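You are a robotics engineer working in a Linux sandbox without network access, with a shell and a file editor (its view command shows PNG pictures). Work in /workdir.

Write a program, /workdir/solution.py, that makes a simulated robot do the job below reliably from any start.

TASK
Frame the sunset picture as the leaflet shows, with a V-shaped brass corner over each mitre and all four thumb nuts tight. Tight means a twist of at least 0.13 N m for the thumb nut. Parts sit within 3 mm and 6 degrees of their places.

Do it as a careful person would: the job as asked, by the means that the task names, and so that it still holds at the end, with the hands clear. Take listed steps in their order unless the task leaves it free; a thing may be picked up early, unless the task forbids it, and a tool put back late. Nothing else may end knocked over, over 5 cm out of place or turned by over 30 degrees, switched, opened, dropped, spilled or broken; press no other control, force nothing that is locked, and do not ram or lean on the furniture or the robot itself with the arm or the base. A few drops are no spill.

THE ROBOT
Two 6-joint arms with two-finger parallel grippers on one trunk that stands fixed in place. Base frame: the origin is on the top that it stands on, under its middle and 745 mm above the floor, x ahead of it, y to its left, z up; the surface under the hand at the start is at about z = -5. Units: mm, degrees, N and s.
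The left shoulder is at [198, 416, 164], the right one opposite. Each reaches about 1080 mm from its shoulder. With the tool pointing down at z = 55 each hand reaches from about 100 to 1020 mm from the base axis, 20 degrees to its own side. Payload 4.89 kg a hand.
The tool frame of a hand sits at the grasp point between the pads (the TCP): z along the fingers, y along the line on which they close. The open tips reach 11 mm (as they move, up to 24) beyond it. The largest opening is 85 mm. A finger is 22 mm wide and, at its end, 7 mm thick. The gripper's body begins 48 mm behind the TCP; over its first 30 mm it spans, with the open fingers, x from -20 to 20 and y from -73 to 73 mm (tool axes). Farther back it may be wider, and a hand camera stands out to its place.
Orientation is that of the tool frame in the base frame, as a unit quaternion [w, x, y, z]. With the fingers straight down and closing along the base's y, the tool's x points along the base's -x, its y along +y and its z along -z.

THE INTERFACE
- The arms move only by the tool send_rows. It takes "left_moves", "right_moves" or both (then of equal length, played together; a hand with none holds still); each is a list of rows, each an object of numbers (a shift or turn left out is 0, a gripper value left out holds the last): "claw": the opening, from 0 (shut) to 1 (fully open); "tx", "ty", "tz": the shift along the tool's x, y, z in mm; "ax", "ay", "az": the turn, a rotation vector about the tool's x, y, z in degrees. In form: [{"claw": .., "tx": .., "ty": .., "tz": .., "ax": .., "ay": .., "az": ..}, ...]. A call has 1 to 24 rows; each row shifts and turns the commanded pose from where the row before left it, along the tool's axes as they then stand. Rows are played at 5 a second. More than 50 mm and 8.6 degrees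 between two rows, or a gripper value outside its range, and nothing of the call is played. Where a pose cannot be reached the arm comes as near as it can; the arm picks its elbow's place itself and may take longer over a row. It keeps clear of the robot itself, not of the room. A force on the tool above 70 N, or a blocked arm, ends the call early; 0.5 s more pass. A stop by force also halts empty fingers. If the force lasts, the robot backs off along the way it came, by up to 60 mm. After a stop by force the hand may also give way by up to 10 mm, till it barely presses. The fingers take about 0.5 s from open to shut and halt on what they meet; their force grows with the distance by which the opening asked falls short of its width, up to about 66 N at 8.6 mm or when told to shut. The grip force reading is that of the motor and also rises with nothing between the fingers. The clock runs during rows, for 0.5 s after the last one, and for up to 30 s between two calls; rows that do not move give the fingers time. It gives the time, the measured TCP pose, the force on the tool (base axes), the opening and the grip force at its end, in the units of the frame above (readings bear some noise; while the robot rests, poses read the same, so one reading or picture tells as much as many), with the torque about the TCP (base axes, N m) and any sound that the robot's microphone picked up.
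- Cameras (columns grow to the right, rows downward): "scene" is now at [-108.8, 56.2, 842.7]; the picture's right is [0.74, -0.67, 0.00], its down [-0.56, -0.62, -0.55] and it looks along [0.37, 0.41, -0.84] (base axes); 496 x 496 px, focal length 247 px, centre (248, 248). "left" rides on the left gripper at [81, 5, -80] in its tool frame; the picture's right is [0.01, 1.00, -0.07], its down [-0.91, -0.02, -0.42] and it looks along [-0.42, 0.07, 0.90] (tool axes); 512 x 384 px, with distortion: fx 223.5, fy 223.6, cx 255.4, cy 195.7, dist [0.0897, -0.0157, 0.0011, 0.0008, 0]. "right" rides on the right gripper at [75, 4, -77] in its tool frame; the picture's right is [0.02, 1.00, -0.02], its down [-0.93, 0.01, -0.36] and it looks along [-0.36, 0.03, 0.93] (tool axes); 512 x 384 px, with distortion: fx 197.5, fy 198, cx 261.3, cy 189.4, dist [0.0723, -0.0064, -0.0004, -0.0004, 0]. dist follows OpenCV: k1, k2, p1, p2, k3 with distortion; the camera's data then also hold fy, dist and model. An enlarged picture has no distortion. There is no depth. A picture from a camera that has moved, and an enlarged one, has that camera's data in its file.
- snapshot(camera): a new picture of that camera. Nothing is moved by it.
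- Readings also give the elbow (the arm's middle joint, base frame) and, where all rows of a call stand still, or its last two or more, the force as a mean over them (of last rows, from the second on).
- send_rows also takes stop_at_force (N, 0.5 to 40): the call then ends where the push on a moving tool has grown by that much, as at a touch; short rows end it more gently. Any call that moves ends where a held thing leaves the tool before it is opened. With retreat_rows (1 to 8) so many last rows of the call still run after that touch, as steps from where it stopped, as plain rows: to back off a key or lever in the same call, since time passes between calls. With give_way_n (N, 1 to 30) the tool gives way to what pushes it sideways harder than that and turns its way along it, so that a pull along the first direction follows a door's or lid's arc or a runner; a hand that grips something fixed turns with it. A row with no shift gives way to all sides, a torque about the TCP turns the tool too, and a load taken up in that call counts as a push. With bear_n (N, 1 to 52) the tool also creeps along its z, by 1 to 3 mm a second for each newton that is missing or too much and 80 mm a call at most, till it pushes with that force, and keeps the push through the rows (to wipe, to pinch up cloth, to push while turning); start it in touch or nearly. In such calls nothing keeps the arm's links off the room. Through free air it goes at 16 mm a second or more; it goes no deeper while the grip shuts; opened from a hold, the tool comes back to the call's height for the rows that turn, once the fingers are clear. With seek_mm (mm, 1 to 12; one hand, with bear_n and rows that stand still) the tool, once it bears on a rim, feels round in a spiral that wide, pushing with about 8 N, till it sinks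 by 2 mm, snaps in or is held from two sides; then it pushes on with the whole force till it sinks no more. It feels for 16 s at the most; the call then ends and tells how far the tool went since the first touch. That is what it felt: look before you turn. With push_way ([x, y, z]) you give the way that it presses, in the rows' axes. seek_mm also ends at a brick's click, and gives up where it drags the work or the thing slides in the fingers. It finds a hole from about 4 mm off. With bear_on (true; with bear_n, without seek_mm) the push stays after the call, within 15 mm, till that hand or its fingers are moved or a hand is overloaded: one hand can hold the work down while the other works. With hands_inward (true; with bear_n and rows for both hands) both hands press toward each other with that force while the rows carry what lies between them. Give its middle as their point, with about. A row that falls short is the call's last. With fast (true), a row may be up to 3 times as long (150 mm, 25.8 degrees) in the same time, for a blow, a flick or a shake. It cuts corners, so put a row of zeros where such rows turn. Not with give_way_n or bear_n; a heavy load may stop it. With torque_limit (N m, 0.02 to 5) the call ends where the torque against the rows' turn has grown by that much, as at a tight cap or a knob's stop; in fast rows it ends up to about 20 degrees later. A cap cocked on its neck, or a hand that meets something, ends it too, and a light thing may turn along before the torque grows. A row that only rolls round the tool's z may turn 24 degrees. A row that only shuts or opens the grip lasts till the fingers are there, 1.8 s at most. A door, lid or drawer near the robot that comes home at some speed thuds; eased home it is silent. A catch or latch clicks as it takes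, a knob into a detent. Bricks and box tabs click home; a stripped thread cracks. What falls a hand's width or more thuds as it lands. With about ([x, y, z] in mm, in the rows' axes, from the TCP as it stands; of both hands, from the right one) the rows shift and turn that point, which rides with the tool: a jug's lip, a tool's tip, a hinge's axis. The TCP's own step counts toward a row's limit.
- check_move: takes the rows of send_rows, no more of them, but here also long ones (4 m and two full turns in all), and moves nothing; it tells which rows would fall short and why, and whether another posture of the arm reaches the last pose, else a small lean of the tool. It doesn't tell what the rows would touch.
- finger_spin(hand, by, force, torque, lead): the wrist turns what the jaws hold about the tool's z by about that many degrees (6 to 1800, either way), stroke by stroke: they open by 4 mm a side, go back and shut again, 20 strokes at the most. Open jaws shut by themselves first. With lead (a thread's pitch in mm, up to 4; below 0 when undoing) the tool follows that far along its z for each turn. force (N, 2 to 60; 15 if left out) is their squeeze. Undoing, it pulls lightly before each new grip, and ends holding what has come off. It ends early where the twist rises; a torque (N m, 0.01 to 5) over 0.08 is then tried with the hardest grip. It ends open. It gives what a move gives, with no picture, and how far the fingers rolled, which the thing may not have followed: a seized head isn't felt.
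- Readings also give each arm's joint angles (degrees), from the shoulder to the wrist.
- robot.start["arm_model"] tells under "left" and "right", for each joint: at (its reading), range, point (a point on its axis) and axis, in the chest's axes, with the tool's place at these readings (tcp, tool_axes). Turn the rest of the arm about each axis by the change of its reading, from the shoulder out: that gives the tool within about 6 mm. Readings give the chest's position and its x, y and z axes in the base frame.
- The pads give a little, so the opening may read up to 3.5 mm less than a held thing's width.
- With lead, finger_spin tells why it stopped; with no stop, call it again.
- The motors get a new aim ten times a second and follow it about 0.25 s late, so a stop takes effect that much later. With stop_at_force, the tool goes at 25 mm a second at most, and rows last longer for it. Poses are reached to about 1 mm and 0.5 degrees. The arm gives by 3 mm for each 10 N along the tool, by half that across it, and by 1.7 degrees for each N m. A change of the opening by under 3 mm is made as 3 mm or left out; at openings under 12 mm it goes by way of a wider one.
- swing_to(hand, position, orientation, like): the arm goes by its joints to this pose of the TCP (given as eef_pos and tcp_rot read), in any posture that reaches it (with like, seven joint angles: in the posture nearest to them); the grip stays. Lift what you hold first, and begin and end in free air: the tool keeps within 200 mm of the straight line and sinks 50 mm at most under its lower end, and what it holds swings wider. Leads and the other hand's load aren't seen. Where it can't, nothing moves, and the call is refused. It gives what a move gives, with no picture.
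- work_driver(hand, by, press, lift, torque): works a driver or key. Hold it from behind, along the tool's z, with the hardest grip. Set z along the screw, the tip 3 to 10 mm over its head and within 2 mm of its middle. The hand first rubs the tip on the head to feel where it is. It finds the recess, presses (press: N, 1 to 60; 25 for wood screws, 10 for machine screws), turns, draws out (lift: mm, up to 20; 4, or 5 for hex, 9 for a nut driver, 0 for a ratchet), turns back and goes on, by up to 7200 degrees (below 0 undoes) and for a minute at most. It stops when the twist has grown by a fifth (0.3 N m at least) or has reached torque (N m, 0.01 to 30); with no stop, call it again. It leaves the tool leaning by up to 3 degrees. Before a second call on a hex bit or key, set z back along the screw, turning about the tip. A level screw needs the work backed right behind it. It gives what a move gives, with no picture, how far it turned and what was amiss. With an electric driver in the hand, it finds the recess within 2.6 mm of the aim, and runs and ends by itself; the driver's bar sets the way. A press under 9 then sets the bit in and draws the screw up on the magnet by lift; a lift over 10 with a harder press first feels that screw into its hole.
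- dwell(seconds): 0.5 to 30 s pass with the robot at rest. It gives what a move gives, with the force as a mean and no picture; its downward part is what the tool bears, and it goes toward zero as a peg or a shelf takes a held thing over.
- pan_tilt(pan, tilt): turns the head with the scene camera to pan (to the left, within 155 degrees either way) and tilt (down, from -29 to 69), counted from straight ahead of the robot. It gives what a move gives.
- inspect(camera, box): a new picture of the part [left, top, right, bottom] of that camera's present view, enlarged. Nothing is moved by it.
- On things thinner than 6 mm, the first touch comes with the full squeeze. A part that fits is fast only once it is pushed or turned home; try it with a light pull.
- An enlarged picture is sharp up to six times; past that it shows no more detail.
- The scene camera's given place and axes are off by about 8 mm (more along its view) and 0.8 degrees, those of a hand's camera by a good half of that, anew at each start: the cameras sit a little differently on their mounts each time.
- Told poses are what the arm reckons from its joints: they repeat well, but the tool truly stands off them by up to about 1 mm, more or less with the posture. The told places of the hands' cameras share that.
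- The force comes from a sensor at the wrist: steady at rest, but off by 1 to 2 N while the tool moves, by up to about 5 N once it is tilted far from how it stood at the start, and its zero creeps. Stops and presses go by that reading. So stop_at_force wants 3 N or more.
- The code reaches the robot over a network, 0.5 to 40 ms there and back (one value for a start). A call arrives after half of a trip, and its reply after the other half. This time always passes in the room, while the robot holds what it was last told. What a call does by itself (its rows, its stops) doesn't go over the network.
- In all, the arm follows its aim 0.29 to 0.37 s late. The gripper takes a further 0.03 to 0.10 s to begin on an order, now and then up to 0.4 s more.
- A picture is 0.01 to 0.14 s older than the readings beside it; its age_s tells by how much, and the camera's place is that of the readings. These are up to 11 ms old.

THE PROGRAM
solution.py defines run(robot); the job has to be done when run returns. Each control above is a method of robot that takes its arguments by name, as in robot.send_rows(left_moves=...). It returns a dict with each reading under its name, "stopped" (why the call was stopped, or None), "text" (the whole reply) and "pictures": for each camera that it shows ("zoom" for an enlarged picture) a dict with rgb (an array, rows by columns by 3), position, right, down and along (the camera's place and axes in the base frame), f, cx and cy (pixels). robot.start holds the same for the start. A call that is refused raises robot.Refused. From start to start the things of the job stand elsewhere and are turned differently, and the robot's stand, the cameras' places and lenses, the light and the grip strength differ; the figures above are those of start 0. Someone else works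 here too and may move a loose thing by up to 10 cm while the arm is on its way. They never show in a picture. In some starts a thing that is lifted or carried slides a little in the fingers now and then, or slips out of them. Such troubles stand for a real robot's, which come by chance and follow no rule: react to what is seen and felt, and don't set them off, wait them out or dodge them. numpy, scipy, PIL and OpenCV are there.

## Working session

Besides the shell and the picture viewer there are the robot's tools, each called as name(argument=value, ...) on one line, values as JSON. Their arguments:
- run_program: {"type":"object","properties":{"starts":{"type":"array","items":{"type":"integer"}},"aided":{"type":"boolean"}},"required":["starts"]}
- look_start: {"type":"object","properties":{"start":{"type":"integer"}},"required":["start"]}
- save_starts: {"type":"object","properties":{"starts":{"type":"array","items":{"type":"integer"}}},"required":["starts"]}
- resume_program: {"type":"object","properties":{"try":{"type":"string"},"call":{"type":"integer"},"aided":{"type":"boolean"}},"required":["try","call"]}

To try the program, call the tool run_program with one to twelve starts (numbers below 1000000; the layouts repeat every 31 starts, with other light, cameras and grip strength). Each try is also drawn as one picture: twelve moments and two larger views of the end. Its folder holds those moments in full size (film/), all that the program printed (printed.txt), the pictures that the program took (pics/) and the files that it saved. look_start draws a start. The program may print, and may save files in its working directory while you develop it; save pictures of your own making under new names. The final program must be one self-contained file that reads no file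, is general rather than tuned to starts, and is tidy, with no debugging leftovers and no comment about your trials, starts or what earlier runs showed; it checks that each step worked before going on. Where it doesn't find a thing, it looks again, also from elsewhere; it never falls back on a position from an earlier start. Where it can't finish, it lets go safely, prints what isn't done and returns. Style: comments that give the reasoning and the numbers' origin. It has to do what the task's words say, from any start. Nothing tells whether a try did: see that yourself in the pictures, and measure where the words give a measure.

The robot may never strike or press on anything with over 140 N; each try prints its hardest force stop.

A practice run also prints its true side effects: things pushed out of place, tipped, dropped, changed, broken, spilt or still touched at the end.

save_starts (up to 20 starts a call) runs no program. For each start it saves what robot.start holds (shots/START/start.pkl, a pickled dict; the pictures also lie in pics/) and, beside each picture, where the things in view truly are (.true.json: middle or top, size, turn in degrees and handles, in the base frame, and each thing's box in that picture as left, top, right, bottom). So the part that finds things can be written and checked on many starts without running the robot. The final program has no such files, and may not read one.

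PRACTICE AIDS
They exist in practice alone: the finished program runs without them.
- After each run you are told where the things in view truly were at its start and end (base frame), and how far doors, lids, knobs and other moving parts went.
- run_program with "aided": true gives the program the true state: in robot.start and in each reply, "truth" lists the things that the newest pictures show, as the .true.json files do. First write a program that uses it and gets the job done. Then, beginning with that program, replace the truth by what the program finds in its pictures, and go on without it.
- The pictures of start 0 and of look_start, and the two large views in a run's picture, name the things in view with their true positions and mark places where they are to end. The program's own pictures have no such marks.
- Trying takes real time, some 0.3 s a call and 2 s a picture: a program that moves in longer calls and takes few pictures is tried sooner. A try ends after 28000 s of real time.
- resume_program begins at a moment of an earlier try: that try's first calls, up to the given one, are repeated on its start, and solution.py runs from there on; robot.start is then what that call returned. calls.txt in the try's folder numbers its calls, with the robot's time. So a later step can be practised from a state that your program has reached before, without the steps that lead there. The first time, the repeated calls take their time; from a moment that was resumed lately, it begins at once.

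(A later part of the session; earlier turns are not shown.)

```bash
cd /workdir && cat src/i_flat.py src/j_nuts.py src/z_main.py; cat dev/b.sh build.sh dev/tail.py
```

```text
# ---------------------------------------------------------------------------------------------------------------------
# The parts that lie flat: they are taken from above and lowered straight onto their seats

HOVER = 55.0  # a carried part's underside over the panel, clear of the studs
ENGAGED = 6.2  # a nut's height over its seat when its thread meets the stud's; on top of the stud it is 9.5


def grip_width(part):
    return {**BAR, 'corner': 2 * LEG_HALF, 'nut': 2 * NUT_RADIUS}.get(part.kind, RAIL_OUT + RAIL_IN) * part.scale


def grips_of(part, lean):
    """The tool's poses on a part, each with a cost. Near a base or the leaflet the tool has to lean; it does so about
    the line on which the fingers close, and by 30 degrees at most toward the camera, which would get too low."""
    s, kind, width = part.scale, part.kind, grip_width(part)
    if kind in BAR:  # across a side, best the middle of a long one; the tips reach a little under it
        low, (a, b) = {'spacer': -1.0, 'mount': -2.0}[kind], np.array(SHEET) * s - width / 2
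        places = [(turn('z', yaw) @ shift(x, b), abs(x) / 20) for yaw in (0, 180) for x in (0, -30, 30)]
        places += [(turn('z', yaw) @ shift(y=a), 3) for yaw in (90, 270)]
    elif kind in RAIL_HALF:  # by its lip, so that the inner finger stays over the pane
        low = (RAIL_HEIGHT - RAIL_LIP) * s + 1.5
        places = [(shift(x, (RAIL_OUT - RAIL_IN) / 2 * s), abs(x) / 5) for x in (0, -20, 20)]
    elif kind == 'corner':  # across a leg
        low, out = -0.3, LEG_HALF * s + 17 + abs(lean) / 10
        places = [(lying(-out, 0, 0, 180), 0), (lying(0, -out, 0, 270), 0)]
    else:
        low, places = 3.5, [(turn('z', yaw), 0) for yaw in range(0, 180, 45)]
    grips = []
    for (place, cost), yaw, angle in itertools.product(places, (0, 180), {lean, -lean} - {-45}):
        sin, cos = np.sin(np.radians(angle)), np.cos(np.radians(angle))  # the 22 mm wide tips then hold with a corner
        tips = shift(-11 * cos * angle / 45, 0, low + 11 * abs(sin)) @ turn('y', angle)
        hidden = 3 * (kind == 'corner' and yaw == 180)  # the knee then lies behind the fingers, for the camera
        grips.append((place @ turn('z', yaw) @ tips @ shift(z=tip_reach(width)) @ DOWN, cost + hidden + lean / 3))
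    return grips


def hand_room(cell, part, tool):
    """How near the opened fingers (22 mm wide, 7 mm thick at the end, then spreading) and the camera get to other parts."""
    opening = grip_width(part) + 10
    profile = [(0, 0), (7, 0), (9, 10), (12, 22), (16, 36), (28, 48), (38, 62)]
    fingers = [(x, side * (opening / 2 + out), tip_reach(opening) - up)
               for x in (-11, -4, 4, 11) for side in (-1, 1) for out, up in profile]
    points = apply(tool, np.r_[fingers, box_corners((60, -34, -124), (108, 39, -76))])
    return min(other.distance(points).min() for other in [cell.panel, *cell.parts] if other is not part)


def plan_flat(cell, part):
    """The arm, grip and seat for a part, chosen so that the others of its kind can also get to a seat.

    Room beyond 12 mm earns nothing, so a plain grip by the arm that is at work wins wherever it will do."""
    seats = cell.free_seats(part.kind)
    parts = [part, *(other for other in cell.loose(part.kind) if other is not part)][:len(seats)]
    best = {}
    for lean in (0, 15, 30, 45):
        for arm in (cell.left, cell.right):
            putting = {}  # a round nut gives the same few tool poses again and again

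            def put_ease(seat):
                tool = cell.panel.pose @ seat @ grip
                key = (tool.round(1) + 0).tobytes()
                if key not in putting:
                    putting[key] = cell.ease(arm, [tool, shift(z=45) @ tool], apply(inverse(grip), part.hull()))
                return putting[key]

            for grip, cost in grips_of(part, lean):
                cost += 2 * (arm is not cell.working) + 2 * (not arm.calibrated)
                for i, each in enumerate(parts):
                    tool = each.pose @ grip
                    take = min(cell.ease(arm, [tool, shift(z=70) @ tool]), 4 * hand_room(cell, each, tool))
                    for j, turns in enumerate(seats if take > 0 else []):
                        seat = max(turns, key=put_ease)
                        mark = min(take, put_ease(seat), 12) + 0.01 * (take + put_ease(seat)) - cost
                        if put_ease(seat) > 0 and mark > best.get((i, j), [-99])[0]:
                            best[i, j] = mark, arm, grip, seat
        orders = [order for order in itertools.permutations(range(len(seats)), len(parts)) if (0, order[0]) in best]
        marks = {order: [best.get(pair, [-50])[0] for pair in enumerate(order)] for order in orders}
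        order = max(orders, key=lambda order: sum(marks[order]), default=None)
        if order and min(marks[order]) > 12 - (lean + 15) / 3:  # more lean could not do better
            break
    if not order:
        raise cell.forget(part, 'cannot be brought to a seat')
    log('plan', part.kind, best[0, order[0]][1].name, 'lean', round(tilt_of(best[0, order[0]][2])), np.array(marks[order]))
    return best[0, order[0]][1:]


def call_in(cell, arm):
    cell.change_to(arm)
    if not arm.calibrated:
        calibrate(cell, arm)


def measure_part(cell, arm, part, pictures, spread, reaches):
    """Refines a lying part's pose from pictures, the last one just taken. Returns the share of its edges that fit."""
    if part.kind in ('corner', 'nut'):
        pictures = [cell.enlarge(arm, pictures[-1], part.bodies(), 10)]
    if part.kind == 'nut':  # the gleams and shades on its dome are stronger than its edge, so only the material counts
        pictures[0].rgb = np.dstack([100 * brassiness(tones_of(cell, pictures[0]))] * 3)
    tip = spread if part.kind in BAR and len(pictures) > 1 else 1e-3  # these lie on bars, and may have tipped off one
    height = spread / 4 if part.kind == 'corner' else tip  # their rest is 11 to 13 mm high
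    pose, share = fit_pose(pictures, part.outline, part.pose,
                           (spread, spread, height, tip, tip, 1e-3 if part.kind == 'nut' else spread), reaches)
    log('measure', part.kind, six_of(inverse(part.pose) @ pose), share)
    part.pose = pose
    return share


def look_closely(cell, arm, part):
    """Finds a part anew from straight above; someone may have moved it since it was last seen."""
    for _ in range(3):
        pictures = []
        for aside in (-45, 45) if part.kind in BAR else (0,):
            pictures += cell.view(arm, part.centre + aside * part.pose[:3, 0], 240)
        found = detect(cell, pictures, part.kind, part.centre)[:len(cell.free_seats(part.kind))]
        if not found:
            break
        seen = min(found, key=lambda other: np.linalg.norm(other.centre - part.centre))
        moved = np.linalg.norm(seen.centre - part.centre) > 20
        if moved:
            cell.mistaken.append((part.kind, part.pose[:2, 3]))
        stale = [part] + [other for other in cell.loose(part.kind) if np.linalg.norm(other.centre - seen.centre) < 15]
        cell.parts, part = [seen] + [other for other in cell.parts if other not in stale], seen
        if not moved:
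            if measure_part(cell, arm, part, pictures, 4, (8, 5, 3, 1.5) if part.kind in BAR else (4, 2.5, 1.5)) > 0.5:
                return part
            break
    raise cell.forget(part, 'is not where it seemed to be')


def take_flat(cell, arm, part, grip):
    """Takes a part after a last look from just above it. Returns the grip as it came out."""
    width = grip_width(part)
    above, opening = {'corner': (25, 85), 'nut': (35, 50)}.get(part.kind, (50, width + 30))
    cell.travel(arm, shift(z=above) @ part.pose @ grip, opening)
    if measure_part(cell, arm, part, [cell.look(arm)], 2, (3, 1.5, 1)) < 0.5:
        raise Trouble(f'the {part.kind} has moved')
    tool = part.pose @ grip
    arm.line(shift(z=16) @ tool, opening=width + 10)
    if arm.lower(tool, step=4):
        if arm.pose[2, 3] > tool[2, 3] + 2.5:
            raise Trouble(f'the fingers met something beside the {part.kind}')
        arm.line(shift(z=0.3) @ arm.aim)
    grip = grip @ shift(*(inverse(tool) @ arm.pose)[:3, 3] * [1, 0, 1])  # the fingers centre the part
    take_up(cell, arm, part, width, width - 4 if part.kind in BAR else 0)  # card gets a light grip, of about 25 N
    return grip


def from_tool(arm, picture):
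    """The picture with its camera placed in the tool's frame, in which a held part stands still."""
    picture, back = copy.copy(picture), inverse(arm.pose)
    picture.pose, picture.hidden = back @ picture.pose, [apply(back, body) for body in picture.hidden]
    return picture


def aim_flat(cell, arm, part, grip, seat):
    """Carries a part over its seat, measuring the panel on the way and then the part in the fingers. Returns the grip."""
    def look():
        part.pose = arm.pose @ inverse(grip)
        picture = cell.look(arm)
        close = cell.enlarge(arm, picture, part.bodies(), 8) if part.kind in ('corner', 'nut') else picture
        return picture, from_tool(arm, close)

    # The hand first stops where its camera looks at the middle of the panel, and so sees edges all round.
    hover = shift(z=HOVER * cell.scale - seat[2, 3]) @ seat @ grip
    camera = (hover @ arm.mount)[:3, 3]
    sight = (camera - hover[:3, 2] * camera[2] / hover[2, 2])[:2]
    inward = np.clip(sight, (-65, -40), (65, 40)) - sight
    for _ in range(2):
        stops = [cell.panel.pose @ shift(*share * inward) @ hover for share in (1, 0.7, 0.4, 0)]
        cell.travel(arm, next((stop for stop in stops if cell.ease(arm, [stop], arm.load) > 8), stops[-1]))
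        picture, first = look()
        if measure_panel(cell, [picture], cell.panel.pose, (4, 2, 1), part.bodies()):
            break
        find_panel_again(cell, arm)
    else:
        raise Trouble('the back panel cannot be measured')
    cell.travel(arm, cell.panel.pose @ hover)
    # The pads fix the part across them, but it may have slid or turned along them; thin card may also droop.
    fingers = shift(z=tip_reach(arm.opening) - 3)
    turns = (1e-3,) * 3 if part.kind == 'nut' else (1.0 if part.kind in BAR else 0.1, 0.15, 0.15)
    outline = part.outline if part.kind == 'nut' else part.outline.solid()
    pose, share = fit_pose([first, look()[1]], outline, inverse(grip), (0.5, 0.3, 0.2, *turns), (2.5, 1.5, 1), frame=fingers)
    log('in hand', six_of(inverse(fingers) @ pose @ grip @ fingers), share)
    if share < 0.5:
        raise Trouble(f'the {part.kind} has shifted in the fingers')
    return inverse(pose)


def set_in(cell, arm, part, grip, seat):
    """Lowers a part onto its pins or its stud, and lets go once it is all the way down."""
    s, place = cell.scale, cell.panel.pose @ seat
    goal = shift(z=ENGAGED * s * (part.kind == 'nut')) @ place @ grip
    if part.kind in RAIL_HALF:
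        # A rail goes down 7 mm outside its place and then in between its neighbours, before the pins reach its holes.
        out = 7 * place[:3, 1]
        arm.line(shift(*out + [0, 0, (STUD[2] + 3) * s]) @ goal)
        if not arm.lower(shift(*out + [0, 0, 16.5 * s]) @ goal):
            arm.play([shift(*share * out + [0, 0, 16.5 * s]) @ goal for share in (0.7, 0.4, 0.2, 0, 0)])
    else:
        arm.settle(shift(z=(STUD[2] + 3) * s - seat[2, 3]) @ place @ grip)
    arm.lower(shift(z=-2) @ goal, step=2.5)
    log('short', arm.pose[2, 3] - goal[2, 3], arm.force)
    # Heights are known to about 1 mm, and whatever hangs on a pin or a stud is 3 mm too high at the least. With spacer and
    # mount, the finger tips touch down up to 2 mm before the part does.
    force, home = 4 if part.kind in (*BAR, 'nut') else 9, goal[2, 3] + 2 * (part.kind in BAR)
    if arm.pose[2, 3] > home + 0.8 and not ease_home(arm, home, force, (0.4, 1.2, 2.2, 3.2), 1.8):
        raise Trouble(f'the {part.kind} does not go down')
    arm.load = NOTHING
    arm.grip(grip_width(part) + 24)  # a part may cling to a pad: at this width the pins strip it off
    note_seated(cell, part, seat)
    arm.rise(35)


def check_seat(cell, arm, part):
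    """Sees from above that a rail or a corner has stayed on its seat."""
    pictures = cell.view(arm, cell.panel.pose[:3, 3], 230)
    if not measure_panel(cell, pictures, cell.panel.pose, (6, 3, 1.5)):
        log('no panel')
    pose, share = fit_pose(pictures, part.outline.solid(), part.pose, (1, 1, 1e-3, 1e-3, 1e-3, 1), (3, 2), tolerance=1.2)
    log('seat', part.kind, six_of(inverse(part.pose) @ pose)[[0, 1, 5]], share)


def put_flat(cell, kind):
    if not cell.loose(kind):
        take_stock(cell, survey(cell))
    if not cell.loose(kind):
        raise Trouble(f'no {kind} is in sight')
    part = cell.loose(kind)[0]
    call_in(cell, plan_flat(cell, part)[0])
    part = look_closely(cell, cell.working, part)
    arm, grip, seat = plan_flat(cell, part)
    call_in(cell, arm)
    grip = take_flat(cell, arm, part, grip)
    grip = aim_flat(cell, arm, part, grip, seat)
    set_in(cell, arm, part, grip, seat)
    if kind in (*RAIL_HALF, 'corner'):
        check_seat(cell, arm, part)


def put_card(cell, kind):
    """Spacer or mount. The side that was held went down by feel; the far one could still hang on a pin."""
    if not cell.seated(kind):
        put_flat(cell, kind)
    arm, part = cell.working, cell.seated(kind)[0]
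    a, b = (np.array(SHEET) - BAR[kind] / 2) * cell.scale
    hand = apply(inverse(part.pose), arm.pose[:3, 3])[:2]
    check_sheet(cell, arm, part, sorted([(0, b), (0, -b), (a, 0), (-a, 0)], key=lambda place: hand @ place))


# ---------------------------------------------------------------------------------------------------------------------
# Tightening the nuts

TIGHT = 0.24  # the mean twist that is aimed at: well over the 0.13 asked, well under the 0.45 that turns the whole frame


def over_stud(cell, place):
    """The tool on a stud's axis. With the tips 3.5 mm over the brass, the pads cover the nut on its whole way down."""
    return shift(*place[:3, 3]) @ shift(z=3.5 + tip_reach(2 * NUT_RADIUS * cell.scale)) @ DOWN


def stroke_range(cell, arm, tool, room=3):
    """The widest range of the last joint in which the hand can turn about the tool's axis, or None if that is small."""
    joints = arm.chain.solve(lying(*tool[:3, 3], cell.heading(arm, tool[:3, 3])) @ DOWN)
    if joints is None or 3 * arm.chain.slack(joints) < room:
        return None
    runs = [[]]
    for angle in range(-165, 166, 15):
        joints[5] = arm.chain.roll_sign * angle
        if cell.clearance(arm, joints, parked=True) > room + 5:
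            runs[-1].append(angle)
        else:
            runs.append([])
    run = max(runs, key=len)
    return (run[0], run[-1]) if len(run) > 7 else None


def twist(arm, room):
    """Turns on with the hardest grip, 2 degrees at a time. True once the nut is tight, False if it still runs freely.

    Under that grip single readings scatter by 0.1 N m, so only means count. Should the frame start to turn along before
    TIGHT is reached, a longer mean that is still well over 0.13 will do."""
    zero, twists = arm.torque[2], []
    arm.grip(0)
    for _ in range(int(room / 2)):
        arm.play([arm.aim @ turn('z', 2)] * 2)
        twists.append(arm.torque[2] - zero)
        if len(twists) >= 6 and np.mean(twists[-6:]) > TIGHT or len(twists) >= 16 and np.mean(twists[-16:]) > 0.18:
            log('twists', np.array(twists))
            return True
        if len(twists) >= 16 and np.mean(twists[-8:]) < 0.04:
            break
    log('twists', np.array(twists))
    return False


def tighten(cell, nut):
    """Runs a nut down in strokes with a light grip, and then tightens it. It has about 8 turns to go."""
    width, tool = grip_width(nut), over_stud(cell, nut.pose)
    ranges = [(arm, stroke_range(cell, arm, tool)) for arm in (cell.working, cell.other(cell.working))]
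    arm, span = next((pair for pair in ranges if pair[1]), (None, None))
    if arm is None:
        raise Trouble('neither hand can turn this nut')
    call_in(cell, arm)
    joints = arm.chain.solve(lying(*tool[:3, 3], cell.heading(arm, tool[:3, 3])) @ DOWN)
    joints[5] = arm.chain.roll_sign * np.clip(arm.chain.roll_sign * arm.joints[5], *span)
    tool = arm.chain.forward(joints)
    cell.travel(arm, shift(z=30) @ tool, opening=width + 10)
    if arm.lower(tool, step=4) and arm.pose[2, 3] > tool[2, 3] + 2:
        raise Trouble('the fingers met something beside the nut')
    turned = 0
    while turned < 12 * 360 and not nut.tight:
        arm.roll(span[0], advance=round(arm.aim[2, 3] - tool[2, 3], 1))
        arm.grip(width - 2.5)
        if abs(arm.opening - width) > 1.7:
            raise cell.forget(nut, 'has left its stud')
        stiff = arm.roll(span[1], advance=1.2, torque_limit=0.08)  # the advance presses the nut into its thread
        turned += arm.chain.roll_sign * arm.joints[5] - span[0]
        log('stroke', round(turned), stiff, arm.opening, arm.force, arm.torque[2])
        arm.grip(width + 8)
        if stiff:
            arm.roll(span[0], advance=round(arm.aim[2, 3] - tool[2, 3], 1))
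            nut.tight = twist(arm, min(span[1] - span[0], 120))
            turned += arm.chain.roll_sign * arm.joints[5] - span[0]
            arm.grip(width + 8)
    arm.rise(45)
    if not nut.tight:
        raise Trouble('the nut does not get tight')


def slide_frame(cell):
    """Slides the frame by one of its rails, if a stud stands so close to a base that no hand can turn a nut on it."""
    studs = [turns[0] for turns in cell.free_seats('nut')]

    @functools.lru_cache(maxsize=None)
    def workable(x, y, z, room):
        return any(stroke_range(cell, arm, over_stud(cell, shift(x, y, z)), room) for arm in (cell.left, cell.right))

    def all_workable(pose, room, grid):
        return all(workable(*np.round((pose @ stud)[:2, 3] / grid) * grid, round((pose @ stud)[2, 3]), room) for stud in studs)

    if all_workable(cell.panel.pose, 6, 1):
        return
    pictures = find_panel_again(cell, cell.working)
    start = cell.panel.pose
    mat = Map(pictures, [likeness(tones_of(cell, picture), MAT) for picture in pictures], *search_area(cell, 0, start[:3, 3]), 4)
    things = mat.points[(mat.values < 0.5) & (cell.panel.distance(mat.points, axes=2) > 15)]
    moves = []
    for x, y, yaw in itertools.product(range(-140, 141, 10), range(-140, 141, 10), range(-24, 25, 8)):
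        moves.append((np.hypot(x, y) + abs(yaw), start @ lying(x, y, 0, yaw)))
    plans = []
    for cost, goal in sorted(moves, key=lambda move: move[0]):
        if plans and cost > -best_first(plans)[0][0]:
            break
        if all_workable(goal, 14, 5):
            swept = np.min([Part('panel', between(start, goal, share), cell.scale).distance(things, axes=2)
                            for share in (0.25, 0.5, 0.75, 1)], axis=0)
            for arm, rail in itertools.product((cell.working, cell.other(cell.working)), cell.seated(*RAIL_HALF)):
                for grip, extra in grips_of(rail, 0)[:2]:
                    if cell.ease(arm, [pose @ rail.seat @ grip for pose in (shift(z=40) @ start, start, goal)]) > 8:
                        extra += 20 * (arm is not cell.working) + 2 * (rail.kind == 'short rail')
                        plans.append((-cost - extra - 2 * np.sum(swept < 10), arm, rail, grip, goal))
    if not plans:
        raise Trouble('there is no place for the frame at which all its nuts can be turned')
    _, arm, rail, grip, goal = best_first(plans)[0]
    log('slide', best_first(plans)[0][0], arm.name, rail.kind, six_of(inverse(start) @ goal))
    call_in(cell, arm)
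    hold, width = rail.seat @ grip, grip_width(rail)
    cell.travel(arm, shift(z=25) @ start @ hold, opening=width + 10)
    if arm.lower(start @ hold) and arm.pose[2, 3] > (start @ hold)[2, 3] + 2.5:
        raise Trouble('the fingers met something beside the rail')
    arm.grip(0)
    hold, count = inverse(start) @ arm.aim, int(max(apart(start, goal)[0] / 4, apart(start, goal)[1] / 2)) + 1
    arm.play([between(start, goal, (i + 1) / count) @ hold for i in range(count)], stop_at_force=25)
    log('slid', arm.force, arm.torque)
    cell.set_panel(lying(*(arm.pose @ inverse(hold))[:2, 3], start[2, 3], yaw_of(arm.pose @ inverse(hold))))
    arm.grip(width + 8)
    arm.rise(40)
    find_panel_again(cell, arm)
    if not all_workable(cell.panel.pose, 6, 1):
        raise Trouble('the frame did not slide far enough')


def screw_on(cell):
    if all(nut.tight for nut in cell.seated('nut')):
        slide_frame(cell)
        put_flat(cell, 'nut')
    tighten(cell, cell.seated('nut')[-1])


# ---------------------------------------------------------------------------------------------------------------------
# The job

ATTEMPTS = 6
STEPS = [('finding the kit', get_ready), ('the picture', lay_sheet, 'picture'), ('finding the pane', look_at_pane),
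         ('the spacer', put_card, 'spacer'), ('the window mount', put_card, 'mount'), ('the pane', lay_sheet, 'pane'),
         *[('a long rail', put_flat, 'long rail')] * 2, *[('a short rail', put_flat, 'short rail')] * 2,
         ('bringing the studs within reach', slide_frame),
         *[('a brass corner', put_flat, 'corner')] * 4, *[('a thumb nut', screw_on)] * 4]


def carry_out(cell, name, step, *arguments):
    """Tries a step until it works; after each failure the hand is emptied and lifted. True if it worked."""
    for cell.attempt in range(ATTEMPTS):
        try:
            step(cell, *arguments)
            print(f'Done: {name}.')
            return True
        except Trouble as trouble:
            print(f'Trouble with {name}: {trouble}.')
        for _ in range(2):  # the part may slip while it is being put back
            try:
                let_go(cell, cell.working)
                break
            except Trouble as trouble:
                print(f'Trouble letting go: {trouble}.')
    return False


def run(robot):
    cell = Cell(robot)
    for index, step in enumerate(STEPS):
        if not carry_out(cell, *step):
            print('Not done: ' + ', '.join(name for name, *_ in STEPS[index:]) + '.')
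            break
    carry_out(cell, 'taking the hands clear', lambda cell: cell.park(cell.working))
#!/bin/bash
# dev/b.sh [last step] [attempts] [resume dir] [resume step]
cd /workdir; { cat src/z_main.py dev/devlib.py dev/tail.py; echo "LAST = ${1:-99}"; echo "ATTEMPTS = ${2:-4}"; if [ -n "$3" ]; then echo "RESUME = ('$3', $4)"; grep "STEP $4\b" runs/$3/log.txt >&2; else echo "RESUME = None"; fi; } > dev/_m.py; ./build.sh dev/_m.py
#!/bin/bash
# ./build.sh [dev main file]  -> solution.py
cd /workdir
cat src/[a-y]_*.py ${1:-src/z_main.py} > solution.py
python3 -m py_compile solution.py && wc -l solution.py

def print(text):
    log(text)
    if not text.startswith('Done'): builtins.print(f'[{CALLS[0]}]', text[:150], flush=True)
def run(robot):
    global LOGFILE
    LOGFILE = True; index = -1
    try:
        if RESUME: cell = load(robot, f'/workdir/runs/{RESUME[0]}/state_{RESUME[1]}.pkl')
        else: cell = Cell(robot); START[0] = dict(robot.start, pictures={k: dict(v, rgb=None) for k, v in robot.start['pictures'].items()})
        for index, step in list(enumerate(STEPS))[RESUME[1] if RESUME else 0:LAST]:
            save(cell, index); log('STEP', index, step[0])
            if not carry_out(cell, *step): print(f'NOT DONE from step {index}'); break
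        else: save(cell, index + 1); log('STEP', index + 1)
        if cell.panel: cell.attempt = 0; cell.view(cell.working, cell.panel.pose[:3, 3], 230); log('final panel', P(cell.panel.pose), cell.scale)
        carry_out(cell, 'taking the hands clear', lambda cell: cell.park(cell.working))
    except Exception: builtins.print(traceback.format_exc()[-700:])
    builtins.print(f'end step {index} sim {NOW[0]:.0f} real {time.time() - T0:.0f}')
    dump()
```

```bash
cd /workdir && cat dev/devlib.py dev/ed.py dev/off.py dev/fits.py dev/ev.py dev/aim2.py dev/lay.py; cat dev/pp.py dev/tr.py; grep -n "def find_stud" -A40 old/src_ctx2/*.py | head -70
```

```text
import pickle, os, time, traceback, builtins
np.set_printoptions(suppress=True, precision=2, linewidth=200)
TRACE = []; CALLS = [0]; TRUTH = {}; DEBUG = []; START = [None]; NOW = [0]; LOG = []; T0 = time.time()
def log(*a):
    LOG.append(' '.join([f'[{CALLS[0]} {NOW[0]:.0f}s]'] + [str(round(float(x), 2) if isinstance(x, (float, np.floating)) else x) for x in a]))
    if LOGFILE: open('log.txt', 'a').write(LOG[-1] + '\n')
LOGFILE = False
_call = Cell.call
def call(self, name, **kw):
    CALLS[0] += 1
    r = _call(self, name, **kw); NOW[0] = r.get('time', NOW[0])
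    if r.get('truth'): TRUTH['now'] = r['truth']
    TRACE.append(dict(call=CALLS[0], name=name, args=kw, **{k: v for k, v in r.items() if k != 'pictures'}))
    for line in r.get('text', '').split('\n'):
        if any(w in line.lower() for w in ('sound', 'heard', 'left the', 'slid', 'short', 'thud', 'crack', 'click')): log('   TEXT', line[:200])
    return r
Cell.call = call
def P(pose): return np.r_[pose[:3, 3], yaw_of(pose), tilt_of(pose)].round(1)
def save(cell, name):
    part = lambda p: {k: v for k, v in p.__dict__.items() if not k.startswith('nominal')}
    state = dict(cell={k: v for k, v in cell.__dict__.items() if k not in ('parts', 'left', 'right', 'panel', 'robot', 'working', 'readings')}, parts=[part(p) for p in cell.parts], panel=part(cell.panel) if cell.panel else None,
                 readings={k: v for k, v in cell.readings.items() if k not in ('pictures', 'truth')}, working=cell.working.name,
                 arms={a.name: {k: v for k, v in a.__dict__.items() if k not in ('cell', 'chain')} for a in (cell.left, cell.right)}, calls=CALLS[0], start=START[0])
    pickle.dump(state, open(f'state_{name}.pkl', 'wb'))
def load(robot, path):
    state = pickle.load(open(path, 'rb'))
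    class Fake: start = state['start']
    cell = Cell(Fake); cell.robot = robot; START[0] = state['start']
    cell.__dict__.update(state['cell']); cell.readings.update(state['readings']); cell.readings.update(robot and robot.start or {}); cell.working = getattr(cell, state['working'])
    def part(d):
        p = Part(d['kind'], d['pose'], d['scale']); p.__dict__.update(d); return p
    cell.parts = [part(d) for d in state['parts']]; cell.panel = part(state['panel']) if state['panel'] else None
    for a in (cell.left, cell.right): a.__dict__.update(state['arms'][a.name])
    CALLS[0] = state['calls']
    return cell
NAMES = {'frame back panel': 'panel', 'sunset picture': 'picture', 'black spacer': 'spacer', 'cream window mount': 'mount', 'clear pane': 'pane',
         'long frame rail': 'long rail', 'short frame rail': 'short rail', 'brass corner': 'corner', 'thumb nut': 'nut'}
def truth_pose(t, s):
    k = NAMES[t['name']]; T = lying(*t['centre'], t['yaw'])
    if k == 'panel': return T @ shift(z=(13 - 24.25) * s)
    if k in ('picture', 'pane') and t['tilt'] > 45: return T @ turn('x', 90) @ shift(z=-1.5 * s)
    if k in THICKNESS: return T @ shift(z=-THICKNESS[k] / 2 * s)
    if k in RAIL_HALF: return T @ turn('z', 180) @ shift(0, -3 * s, -11 * s)
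    if k == 'corner': return T @ turn('z', 180) @ shift(17.5 * s, 17.5 * s, -2 * s)
    return T @ shift(z=-6.75 * s)
def from_truth(cell, things):
    s = [t for t in things if t['name'] == 'frame back panel'][0]['size'][0] / 238
    cell.scale = s
    for t in things:
        if t['name'] in NAMES:
            p = Part(NAMES[t['name']], truth_pose(t, s), s)
            if p.kind == 'panel': cell.panel = p
            else: cell.parts.append(p)
        if t['name'] == 'framing leaflet': cell.leaflet = lying(*t['centre'][:2], t['foot_top_z'][0], t['yaw'] + 90) @ shift(-t['size'][1] / 2)
FITS = []; PICS = []
def pack(p): return dict({k: v for k, v in p.__dict__.items() if k not in ('clear', 'grain')}, rgb=cv2.imencode('.jpg', p.rgb.astype(np.uint8), [cv2.IMWRITE_JPEG_QUALITY, 97, cv2.IMWRITE_JPEG_SAMPLING_FACTOR, cv2.IMWRITE_JPEG_SAMPLING_FACTOR_444])[1])
def unpack(d):
    p = Picture.__new__(Picture); p.__dict__.update(d); p.rgb = cv2.imdecode(d['rgb'], 1).astype(np.float32); return p
_fit_pose = fit_pose
def fit_pose(pictures, outline, pose, spread, reaches=(4, 2, 1), frame=None, hidden=(), tolerance=0.7):
    r = _fit_pose(pictures, outline, pose, spread, reaches, frame, hidden, tolerance)
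    if LOGFILE: FITS.append(dict(call=CALLS[0], pictures=[pack(p) for p in pictures], outline=outline.columns(), pose=pose, spread=spread, reaches=reaches, frame=frame, hidden=hidden, tolerance=tolerance, result=r))
    return r
_init = Picture.__init__
def init(self, *a, **k):
    _init(self, *a, **k); self.call = CALLS[0]; self.truth = TRUTH.get('now')
    if LOGFILE: PICS.append(self)
Picture.__init__ = init
def dump():
    pickle.dump(TRACE, open('trace.pkl', 'wb'))
    pickle.dump(dict(fits=FITS, debug=DEBUG), open('fits.pkl', 'wb')); pickle.dump([pack(p) for p in PICS], open('pics.pkl', 'wb'))
import glob
def sub(old, new, count=1):
    hits = [(f, open(f).read()) for f in sorted(glob.glob('/workdir/src/*.py') + ['/workdir/dev/devlib.py', '/workdir/dev/tail.py'])]
    hits = [(f, s) for f, s in hits if old in s]
    n = sum(s.count(old) for f, s in hits)
    assert n == count, (n, old[:80])
    for f, s in hits: open(f, 'w').write(s.replace(old, new))
def block(first, until, new):
    """replace from `first` up to (not including) `until`"""
    hits = [(f, open(f).read()) for f in sorted(glob.glob('/workdir/src/*.py'))]
    hits = [(f, s) for f, s in hits if first in s]
    assert len(hits) == 1 and hits[0][1].count(first) == 1, first
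    f, s = hits[0]; a = s.index(first); b = s.index(until, a + 1) if until else len(s)
    open(f, 'w').write(s[:a] + new + s[b:])
# offline helpers: from dev.off import *
import sys,os,pickle,glob,json
exec(''.join(open(f).read() for f in sorted(glob.glob('/workdir/src/[a-y]_*.py'))))
exec(open('/workdir/dev/devlib.py').read())
from PIL import Image,ImageDraw
def draw(picture,outline=None,points=None,k=1,col=(255,0,255)):
    im=np.clip(picture.rgb,0,255).astype(np.uint8).copy()
    if k!=1: im=cv2.resize(im,None,fx=k,fy=k,interpolation=cv2.INTER_CUBIC)
    for pts,c in ((outline.points if outline is not None else None,col),(points,(0,255,0))):
        if pts is None: continue
        px,d=picture.project(np.asarray(pts,float))
        for p in px[d>5]: cv2.circle(im,tuple(np.round(((p+.5)*k-.5)*8).astype(int)),4,c,-1,cv2.LINE_AA,3)
    return im
def sheet(ims,out='/workdir/dev/m.png',c=3):
    h=max(i.shape[0] for i in ims);w=max(i.shape[1] for i in ims);r=(len(ims)+c-1)//c
    M=np.zeros((h*r,w*min(c,len(ims)),3),np.uint8)
    for k,i in enumerate(ims): M[k//c*h:k//c*h+i.shape[0],k%c*w:k%c*w+i.shape[1]]=i if i.ndim==3 else i[...,None]
    Image.fromarray(M).save(out)
def rectify(picture,frame,xr,yr,step=0.5):
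    xs,ys=np.meshgrid(np.arange(*xr,step),np.arange(*yr,step)[::-1])
    px,d=picture.project(apply(frame,np.stack([xs,ys,0*xs],-1)))
    im=picture.colours(px); im[(px<0).any(-1)|(px>picture.size-1).any(-1)]=0
    return np.clip(im,0,255).astype(np.uint8)
# python3 dev/fits.py run [indices|all] [cols]
import sys
exec(open('/workdir/dev/off.py').read())
def loadfits(run):
    D=pickle.load(open(glob.glob(f'/workdir/runs/{run}*/fits.pkl')[0],'rb'))
    for f in D['fits']:
        f['pictures']=[unpack(d) for d in f['pictures']]; f['outline']=Outline(*f['outline'])
    return D
def overlay(f,p,pose=None):
    o=f['outline'].moved(f['result'][0] if pose is None else pose); mask=p.open_view(f['hidden'])
    seen,found,px,nrm=find_edges(p,o,f['reaches'][-1],mask)
    at,d=p.project(o.points); miss=np.abs(np.sum((at-px)*nrm,1)*d/p.focal[0])
    good=found&(miss<0.7)
    im=draw(p,o[seen&~good],o.points[good],col=(255,0,0)); im[mask==0]=im[mask==0]*0.7+np.array([0,0,60])
    cv2.putText(im,f"{f['call']} {f['result'][1]:.2f}",(3,14),0,.5,(255,0,255)); return im
if __name__=='__main__':
    D=loadfits(sys.argv[1]); calls=[int(c) for c in sys.argv[2].split(',')] if len(sys.argv)>2 and sys.argv[2]!='all' else None
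    sheet([overlay(f,p) for f in D['fits'] if calls is None or f['call'] in calls for p in f['pictures']],c=int(sys.argv[3]) if len(sys.argv)>3 else 3)
# python3 dev/ev.py 031 : final errors of each part against its seat, from the newest truth that shows it
__name__ = 'x'
exec(open('/workdir/dev/off.py').read())
for run in sorted(glob.glob(f'/workdir/runs/{sys.argv[1]}*')):
    if not os.path.exists(run + '/trace.pkl'): print(run, 'no trace'); continue
    T = pickle.load(open(run + '/trace.pkl', 'rb')); L = open(run + '/log.txt').read().split('\n')
    shots = [t for t in T if t.get('truth') and t['name'] == 'snapshot']
    if not shots: print(run, 'unaided'); continue
    things = shots[-1]['truth']; panel = [t for t in things if 'panel' in t['name']]
    if not panel: print(run, 'no panel'); continue
    s = panel[0]['size'][0] / 238; base = truth_pose(panel[0], s); out = []; good = 0
    for t in things:
        k = NAMES.get(t['name'])
        if k in ORDER:
            rel = inverse(base) @ truth_pose(t, s)
            d, a = min((apart(seat, rel) for turns in seats_of(k, s) for seat in turns), key=lambda x: x[0] + x[1] / 2)
            if d < 2.5 and (a < 4 or k == 'nut') and t['tilt'] % 180 < 3: good += 1
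            else: out.append(f"{k} {d:.0f}/{a:.0f}/{t['tilt']}")
    print(os.path.basename(run), 'layout', int(run.split('start')[1]) % 31, 'good', good, 'off', out[:4], 'troubles', sum('Trouble' in l for l in L), 'sim', T[-1].get('time'))
__name__ = 'x'
exec(open('/workdir/dev/off.py').read())
for run in sorted(glob.glob(f'/workdir/runs/{sys.argv[1]}*')):
    T = {t['call']: t for t in pickle.load(open(run + '/trace.pkl', 'rb'))}
    for l in open(run + '/log.txt'):
        c = int(l[1:].split()[0]); l = l.split('] ', 1)[1].strip(); w = l.split()
        if w[0] == 'plan': kind = ' '.join(w[1:w.index('lean') - 1]); h = w[w.index('lean') - 1]
        if w[0] == 'panel': pl = ' '.join(w[1:])
        if w[:2] == ['in', 'hand']: il = ' '.join(w[2:]); ic = c
        if w[0] == 'short' and float(w[1]) > float(sys.argv[2]) * (0.3 if kind == 'nut' else 1):
            t = T[c - 1]; panel = [x for x in t['truth'] if 'panel' in x['name']][0]; s = panel['size'][0] / 238
            x = min((x for x in t['truth'] if NAMES.get(x['name']) == kind), key=lambda x: np.linalg.norm(np.subtract(x['centre'], t[h + '_eef_pos'])))
            rel = inverse(truth_pose(panel, s)) @ truth_pose(x, s)
            seat = min((q for turns in seats_of(kind, s) for q in turns), key=lambda q: sum(apart(q, rel)))
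            print(run.split('start')[1], ic, kind[:2], h[0], (rel - seat)[:2, 3].round(1), round(yaw_of(inverse(seat) @ rel)), x['tilt'], 'P', pl, 'H', il)
exec(open('/workdir/dev/off.py').read())
def things_of(n):
    things=[]; src=[]
    for m in (n,n+31):
        for f in glob.glob(f'/workdir/shots/{m}/pics/*.true.json'):
            tr=json.load(open(f)); src.append(tr if isinstance(tr,list) else tr.get('things',tr))
    for f in glob.glob(f'/workdir/runs/026_start{n+62}/data.pkl')+glob.glob(f'/workdir/runs/024_start{n}/data.pkl'): src.append(pickle.load(open(f,'rb'))['things'])
    for tr in src:
        for t in tr:
            if not any(u['name']==t['name'] and np.linalg.norm(np.subtract(u['centre'],t['centre'])[:2])<25 for u in things): things.append(t)
    return things
def mk(n):
    class R: start=pickle.load(open(f'/workdir/shots/{n}/start.pkl','rb'))
    cell=Cell(R); cell.things=things_of(n)
    from_truth(cell,cell.things); cell.table=cell.panel.pose[2,3]-13*cell.scale; cell.carry=CARRY
    if cell.leaflet is None: cell.leaflet=leaflet_places(cell,[Picture(R.start['pictures']['scene'],hidden=cell.arm_bodies())])[0][1]
    cell.leaflet_half=220
    for a in (cell.left,cell.right):
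        a.parking=a.chain.solve(lying(*a.chain.base[:2],PARKED[1],cell.heading(a,a.pose[:3,3]))@shift(x=PARKED[0])@DOWN)
    cell.choose_parking()
    return cell
#!/usr/bin/env python3
# dev/pp.py run call call ... [-c cols] [-s scale]: montage of the program's pictures (nearest at or after call) -> dev/m.png ; 'l' lists
import sys, pickle, cv2, numpy as np
a = sys.argv[1:]; cols, sc = 3, 1.0
if '-c' in a: i = a.index('-c'); cols = int(a[i+1]); del a[i:i+2]
if '-s' in a: i = a.index('-s'); sc = float(a[i+1]); del a[i:i+2]
import glob
run = glob.glob(f'/workdir/runs/{a[0]}')[0]
pics = pickle.load(open(run + '/pics.pkl', 'rb'))
if a[1] == 'l': print([p['call'] for p in pics]); sys.exit()
if a[1] == 't':
    last = {}
    for p in pics:
        now = sorted((tuple(np.round(t['centre']).astype(int).tolist()), round(t['yaw']), round(t['tilt'])) for t in p['truth'] or [] if a[2] in t['name'])
        if (len(a) < 4 or int(a[3]) <= p['call'] <= int(a[4])) and now and now != last: print(p['call'], now)
        last = now
    sys.exit()
sel = []
for c in a[1:]:
    if '-' in c[1:]: lo, hi = map(int, c.split('-')); sel += [p for p in pics if lo <= p['call'] <= hi]
    elif int(c) < 0: sel.append(pics[int(c)])
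    else: sel.append(min(pics, key=lambda p: abs(p['call'] - int(c))))
ims = []
for p in sel:
    im = cv2.imdecode(p['rgb'], 1)[..., ::-1].copy(); im = cv2.resize(im, (int(512*sc), int(384*sc)), interpolation=cv2.INTER_AREA if sc < 1 else cv2.INTER_CUBIC)
    cv2.putText(im, str(p['call']), (3, 14), 0, .5, (0, 255, 255), 1); ims.append(im)
cols = min(cols, len(ims))
while len(ims) % cols: ims.append(ims[0]*0)
cv2.imwrite('/workdir/dev/m.png', np.vstack([np.hstack(ims[i:i+cols]) for i in range(0, len(ims), cols)]))
#!/usr/bin/env python3
# dev/tr.py run lo hi [thing]: calls with readings
import sys, pickle, glob, numpy as np
T = pickle.load(open(glob.glob(f'/workdir/runs/{sys.argv[1]}')[0] + '/trace.pkl', 'rb'))
for t in T:
    if int(sys.argv[2]) <= t['call'] <= int(sys.argv[3]) and t['name'] == 'send_rows':
        h = 'left' if 'left_moves' in t['args'] else 'right'; rows = t['args'][h + '_moves']
        near = sorted([x for x in t.get('truth') or [] if len(sys.argv) > 4 and sys.argv[4] in x['name']], key=lambda x: np.linalg.norm(np.subtract(x['centre'], t[h + '_eef_pos'])))[:1]
        extra = np.round(t[h + '_joint angles']).astype(int).tolist() if sys.argv[-1] == 'j' else [(np.int_(x['centre']).tolist(), int(x['yaw']), x['tilt']) for x in near]
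        print(t['call'], h[0], len(rows), *[f'{k[:6]}={v}' for k, v in t['args'].items() if 'moves' not in k], t[h + '_eef_pos'], 'F', t[h + '_force'], 'o', t[h + '_opening'], t[h + '_grip_force'], extra or '', (t['stopped'] or '').replace('stopped in ', '').replace(f' ({h} hand)', '')[:45])
old/src_ctx2/h_flat.py:126:def find_stud(cell, arm, place):
old/src_ctx2/h_flat.py-127-    """Where a stud's tip is, from straight above it: errors in heights then don't matter. None if it doesn't show."""
old/src_ctx2/h_flat.py-128-    s = cell.scale
old/src_ctx2/h_flat.py-129-    tip = apply(cell.panel.pose, [*place, STUD[2] * s])
old/src_ctx2/h_flat.py-130-    arm.rest(1)
old/src_ctx2/h_flat.py-131-    picture = cell.look(arm)
old/src_ctx2/h_flat.py-132-    zoom = cell.look(arm, tip, picture)
old/src_ctx2/h_flat.py-133-    steps = np.arange(-9, 9.01, 0.1)
old/src_ctx2/h_flat.py-134-    grid = tip + np.stack([*np.meshgrid(steps, steps), np.zeros((len(steps),) * 2)], -1)
old/src_ctx2/h_flat.py-135-    image = zoom.colours(zoom.project(grid)[0])
old/src_ctx2/h_flat.py-136-    DEBUG.append(image)
old/src_ctx2/h_flat.py-137-    grey = cv2.GaussianBlur(np.log(image.mean(2) + 20), (0, 0), 1.5)
old/src_ctx2/h_flat.py-138-    gx, gy = cv2.Sobel(grey, -1, 1, 0), cv2.Sobel(grey, -1, 0, 1)
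old/src_ctx2/h_flat.py-139-    gain = 1 / (np.hypot(gx, gy) + 0.1)
old/src_ctx2/h_flat.py-140-    score = 0
old/src_ctx2/h_flat.py-141-    for radius in (1.5 * s, 2.5 * s):
old/src_ctx2/h_flat.py-142-        for angle in np.arange(32) * np.pi / 16:
old/src_ctx2/h_flat.py-143-            c, d = np.cos(angle), np.sin(angle)
old/src_ctx2/h_flat.py-144-            radial = (np.abs(gx * c + gy * d) - np.abs(gy * c - gx * d)) * gain
old/src_ctx2/h_flat.py-145-            score = score + np.roll(radial, (-round(10 * radius * d), -round(10 * radius * c)), (0, 1)) / 64
old/src_ctx2/h_flat.py-146-    score = cv2.GaussianBlur(score, (0, 0), 1)[40:-40, 40:-40]
old/src_ctx2/h_flat.py-147-    row, column = np.unravel_index(score.argmax(), score.shape)
old/src_ctx2/h_flat.py-148-    log('stud', grid[40 + row, 40 + column] - tip, score.max())
old/src_ctx2/h_flat.py-149-    return grid[40 + row, 40 + column], picture
old/src_ctx2/h_flat.py-150-
old/src_ctx2/h_flat.py-151-
old/src_ctx2/h_flat.py-152-def from_tool(arm, picture):
old/src_ctx2/h_flat.py-153-    """The picture with its camera placed in the tool's frame, in which a held part stands still."""
old/src_ctx2/h_flat.py-154-    picture, back = copy.copy(picture), inverse(arm.pose)
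old/src_ctx2/h_flat.py-155-    picture.pose, picture.hidden = back @ picture.pose, [apply(back, body) for body in picture.hidden]
old/src_ctx2/h_flat.py-156-    return picture
old/src_ctx2/h_flat.py-157-
old/src_ctx2/h_flat.py-158-
old/src_ctx2/h_flat.py-159-def aim_flat(cell, arm, part, grip, seat):
old/src_ctx2/h_flat.py-160-    """Carries the part over its seat, measuring the panel on the way, and the part in the fingers."""
old/src_ctx2/h_flat.py-161-    hover = shift(z=HOVER * cell.scale - seat[2, 3]) @ seat @ grip
old/src_ctx2/h_flat.py-162-    if part.kind in ('corner', 'nut'):
old/src_ctx2/h_flat.py-163-        cell.travel(arm, cell.panel.pose @ shift(*seat[:2, 3] - (hover @ arm.mount)[:2, 3]) @ hover)
old/src_ctx2/h_flat.py-164-        tip, picture = find_stud(cell, arm, seat[:2, 3])
old/src_ctx2/h_flat.py-165-        set_panel(cell, shift(*(tip - apply(cell.panel.pose, seat[:3, 3]))[:2]) @ cell.panel.pose)
old/src_ctx2/h_flat.py-166-        part.pose = arm.pose @ inverse(grip)
```

```bash
cd /workdir && python3 dev/aim2.py 031 -1 2>&1 | grep -E " (co|nu) " | head -60; cat dev/t20.py; grep -h "seat " runs/031_*/log.txt | cut -d']' -f2- | sort -k2,2 | awk '{print}' | head -70
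```

```text
100 285 co l [-2.6  0.4] 1 0 P [0.05 1.35 0.29 0.2 ] 1.0 H [ 0.14 0.21 0.02 0.07 0.1 -0.26] 0.97
100 313 co l [-3.  -1.4] 1 0 P [ 1.32 -0.48 1.15 0.16] 1.0 H [ 0.56 0.4 0.12 0.03 0.05 -0.12] 0.99
107 312 co r [0.  0.6] 0 4 P [-0.74 -0.81 -0.12 0.25] 1.0 H [-0.12 -0.18 0.27 0.01 0.11 -0.01] 0.56
107 341 co r [-0.7 -2. ] 1 0 P [ 0.46 0.74 -0.53 -0.02] 0.99 H [ 0.41 -0.46 0.33 0. 0.07 -0.02] 0.91
107 370 co r [-0.  -0.6] 0 0 P [ 0.69 0.45 -0.11 0.03] 0.94 H [ 0.13 -0.11 0.32 -0.04 0.08 0.26] 0.97
107 397 co r [-0.5 -2.4] 0 0 P [ 0.54 3.07 -0.3 -0.05] 0.9 H [ 0.08 -0.08 0.16 -0. 0.02 0.07] 0.98
109 325 co r [-0.   0.1] 0 0 P [-0.54 -0.66 0.52 -0.46] 1.0 H [ 0.02 0.03 0.04 0.03 0.01 -0.18] 0.83
109 352 co r [-0.9  0.5] 0 0 P [ 0.6 -0.89 0.49 0.07] 0.95 H [ 0.31 0.38 0.24 0.02 0.08 -0.05] 0.94
109 382 co r [ 0.9 -0.5] 0 0 P [-1.16 0.32 0.35 -0.26] 1.0 H [-0.39 0.23 -0.03 0.03 0.11 -0.07] 1.0
94 323 co l [1.4 0. ] 0 0 P [-0.02 -0.17 0.02 -0.05] 1.0 H [ 0.18 -0.35 -0.08 0. 0.01 0.04] 0.73
94 351 co l [-0.5  1.1] 0 0 P [ 0.33 -0.01 0.72 0.16] 1.0 H [ 0.89 -0.09 0.16 -0.03 0.08 0.15] 0.8
94 379 co l [-4.5  0.5] 0 0 P [ 4.2 -0.44 1.24 0.12] 0.98 H [-0.23 -0.38 -0.05 -0.02 -0.06 0.08] 1.0
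94 410 co l [ 0.4 -1.3] 0 0 P [ 0.11 -0.1 -0.11 -0. ] 0.95 H [-0.16 -0.45 0.1 0. 0.11 -0.16] 1.0
94 438 nu l [ 4.2 -2. ] 15 0 P [-1.39 -0.36 0.68 -0.17] 0.99 H [-0.02 -0.16 -0. 0. -0. -0. ] 0.98
94 610 nu l [ 1.3 -1.3] 3 0 P [-2.23 0.3 0.76 -0.41] 0.93 H [ 0.27 -0.3 0.01 0. -0. -0. ] 0.74
94 710 nu l [ 2.6 -0.7] 15 1 P [-0.52 -1.06 0.56 -0.6 ] 1.0 H [ 0.14 -0.24 -0.01 0. -0. 0. ] 0.98
96 348 co l [ 1.7 -0.8] -1 0 P [-0.62 -0.53 1.03 -0. ] 1.0 H [-0.24 0.14 -0.03 -0.03 0.08 0.08] 0.73
96 377 co l [-1.4  0.5] 0 0 P [ 1.01 -0.22 0.93 0.02] 1.0 H [-0.06 -0.15 -0.06 0.01 0.04 -0.03] 0.79
96 405 co l [-0.9 -3.8] -1 0 P [0.24 3.01 0.48 0.06] 0.91 H [ 0.39 -0.13 -0.12 -0.04 0.1 0.06] 0.75
97 282 co l [-0.7 -0.3] 0 0 P [-0.04 -0.07 0.04 -0.1 ] 0.96 H [ 0.28 0.54 -0.04 0. -0.04 -0.1 ] 1.0
97 312 co l [0.7 0.3] 0 0 P [0.44 0.11 0.47 0.05] 1.0 H [ 1.01 0.16 0.13 0.02 -0.02 -0.07] 0.88
97 340 co l [0.9 0.4] 0 0 P [ 0.22 -0.15 0.64 0.03] 1.0 H [ 0.09 0.31 0.12 0.02 0.04 -0.06] 0.9
97 368 co l [ 0. -0.] 0 0 P [ 0.18 0.5 0.94 -0.1 ] 0.98 H [-0.15 0.23 -0.04 0.03 0.06 -0.08] 0.96
97 397 nu l [-1.  -0.2] -13 0 P [-0.3 0.04 0.35 -0.08] 1.0 H [ 0.13 0.46 -0.02 -0. -0. -0. ] 0.96
97 478 nu l [-2. -1.] -12 0 P [-0.91 -0.41 0.71 -0.19] 0.95 H [ 0.17 0.2 0.04 0. -0. 0. ] 0.98
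98 280 co l [ 1.  -0.6] 0 0 P [ 0. -0.28 0.36 0.03] 1.0 H [ 0.02 -0.05 -0.01 -0. -0. 0.03] 0.99
98 307 co l [ 0.5 -0.2] -1 0 P [ 0.46 -0.01 0.63 0.1 ] 1.0 H [ 0.07 0.02 0.06 -0.01 0. 0.04] 0.99
98 334 co l [-1.  -0.4] 0 0 P [1.3 0.32 0.96 0.24] 0.99 H [ 0.19 -0.24 0.09 0.01 0.01 -0.03] 0.99
98 363 co l [-4.2 -0.4] 0 0 P [3.88 0.52 1.01 0.25] 0.92 H [-0.38 -0.17 -0.11 -0. -0.04 -0.02] 1.0
98 412 co l [-3.2 -0.5] 0 0 P [-0.16 -0.16 0.65 0.03] 0.91 H [ 0.38 -0.02 0.05 -0.01 0.01 -0.02] 1.0
98 459 co l [-5.2 -0.4] 0 1 P [ 0.5 -0.16 0.73 -0.01] 0.91 H [-0.4 -0.32 -0.22 0.01 -0.12 -0.03] 0.96
__name__ = 'x'
exec(open('/workdir/dev/fits.py').read())
# model of seated rails' edges: from full top views (check_seat), with the panel's own outer edges where visible
ims = []
for st in (94, 96, 97, 98, 100, 107, 109):
    run = f'031_start{st}'; D = loadfits(run); cell = load(None, f'/workdir/runs/{run}/state_11.pkl'); s = cell.scale
    c0 = CALLS[0]; res = []
    base = Outline(); tag = []
    for rail in cell.seated(*RAIL_HALF):
        e = rail.outline; e = e[(np.abs(e.outward[:, 1]) > 0.99) & (e.wall[:, 2] < 0)].solid(); e = e[(e.outward[:, 1] < 0) | (e.wall[:, 2] < 0)]
        base += e.moved(rail.seat); tag += list((e.outward[:, 1] < 0) + 2 * (rail.kind == 'short rail'))
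    tag = np.array(tag, int)
    for f in D['fits']:
        if f['call'] >= c0 and f['reaches'] == (6, 3, 1.5):
            def at(n): return Outline(base.points + n[3:][tag][:, None] * base.outward, base.along, base.outward, base.wall).moved(f['result'][0] @ lying(n[0], n[1], 0, n[2]))
            n, sh = fit_edges(f['pictures'], at, np.zeros(7), [2, 2, 1, 2, 2, 2, 2], (3, 2, 1.5))
            res.append(np.r_[n, sh])
    res = np.array(res); print(st, round(s, 3), 'long out/in, short out/in', res[:, 3:].mean(0), 'sd', res[:, 3:7].std(0))
    if st in (94, 100):
        f = [f for f in D['fits'] if f['call'] in (285, 379, 438) and len(f['pictures']) == 2][-1]
        p = [unpack(d) for d in pickle.load(open(f'/workdir/runs/{run}/pics.pkl', 'rb')) if d['call'] == f['call'] - 1][0]
        g = [g for g in D['fits'] if g['call'] < f['call'] and g['reaches'] == (6, 3, 1.5)][-1]
        ims.append(overlay(dict(f, outline=base, result=g['result'], reaches=(2,)), p))
sheet(ims)
 seat corner [ 0.03 -0.4   0.16] 0.89
 seat corner [ 0.04  1.17 -0.13] 0.95
 seat corner [ 0.26  0.83 -0.27] 0.97
 seat corner [ 0.27  0.49 -0.03] 0.85
 seat corner [ 0.45  1.4  -0.1 ] 0.97
 seat corner [ 0.49 -0.07  0.29] 0.91
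 seat corner [ 0.57  0.52 -0.25] 0.86
 seat corner [ 0.64  0.63 -0.26] 0.91
 seat corner [ 0.74 -0.02 -0.13] 0.85
 seat corner [ 0.82 -0.16  0.18] 0.98
 seat corner [ 0.92 -0.13 -0.31] 0.99
 seat corner [ 0.94  0.22 -0.37] 0.81
 seat corner [ 1.02  0.78 -0.66] 0.83
 seat corner [-0.12 -0.18  0.13] 0.95
 seat corner [-0.33  0.68  0.11] 0.97
 seat corner [-0.42  0.63  0.45] 0.97
 seat corner [-0.43  0.3   0.08] 0.87
 seat corner [-0.51  0.5   0.32] 0.98
 seat corner [0.02 0.36 0.42] 0.98
 seat corner [0.15 0.81 0.18] 0.95
 seat corner [0.39 0.09 0.31] 0.63
 seat corner [1.44 0.37 0.06] 0.94
 seat corner [1.77 1.64 0.66] 0.74
 seat long rail [ 0.01  0.03 -0.04] 0.94
 seat long rail [ 0.56  0.36 -0.02] 0.96
 seat long rail [ 0.56  0.51 -0.01] 0.9
 seat long rail [-0.04  0.24  0.05] 0.97
 seat long rail [-0.04  0.5  -0.04] 0.92
 seat long rail [-0.07  0.09 -0.03] 0.95
 seat long rail [-0.09  0.53  0.03] 0.93
 seat long rail [-0.18 -0.26  0.04] 0.95
 seat long rail [-0.23  0.02  0.03] 0.6
 seat long rail [-0.42  0.    0.06] 0.62
 seat long rail [0.02 0.03 0.11] 0.79
 seat long rail [0.19 0.24 0.16] 0.66
 seat long rail [0.29 0.13 0.02] 0.81
 seat long rail [0.34 0.02 0.27] 0.94
 seat long rail [0.46 0.1  0.02] 0.83
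 seat short rail [ 0.09  0.5  -0.06] 0.83
 seat short rail [ 0.21  0.44 -0.04] 0.88
 seat short rail [ 0.37  0.25 -0.08] 0.74
 seat short rail [ 0.42  0.73 -0.1 ] 0.9
 seat short rail [ 0.47  0.59 -0.08] 0.9
 seat short rail [ 0.86  0.61 -0.14] 0.81
 seat short rail [-0.01  0.33  0.23] 0.91
 seat short rail [-0.09  0.41  0.01] 0.91
 seat short rail [-0.2   0.51  0.1 ] 0.81
 seat short rail [-0.31  0.32  0.22] 0.94
 seat short rail [-0.34  0.75  0.06] 0.91
 seat short rail [-0.36  0.55 -0.08] 0.84
 seat short rail [-0.37  0.36  0.08] 0.87
 seat short rail [0.54 0.28 0.03] 0.85
```

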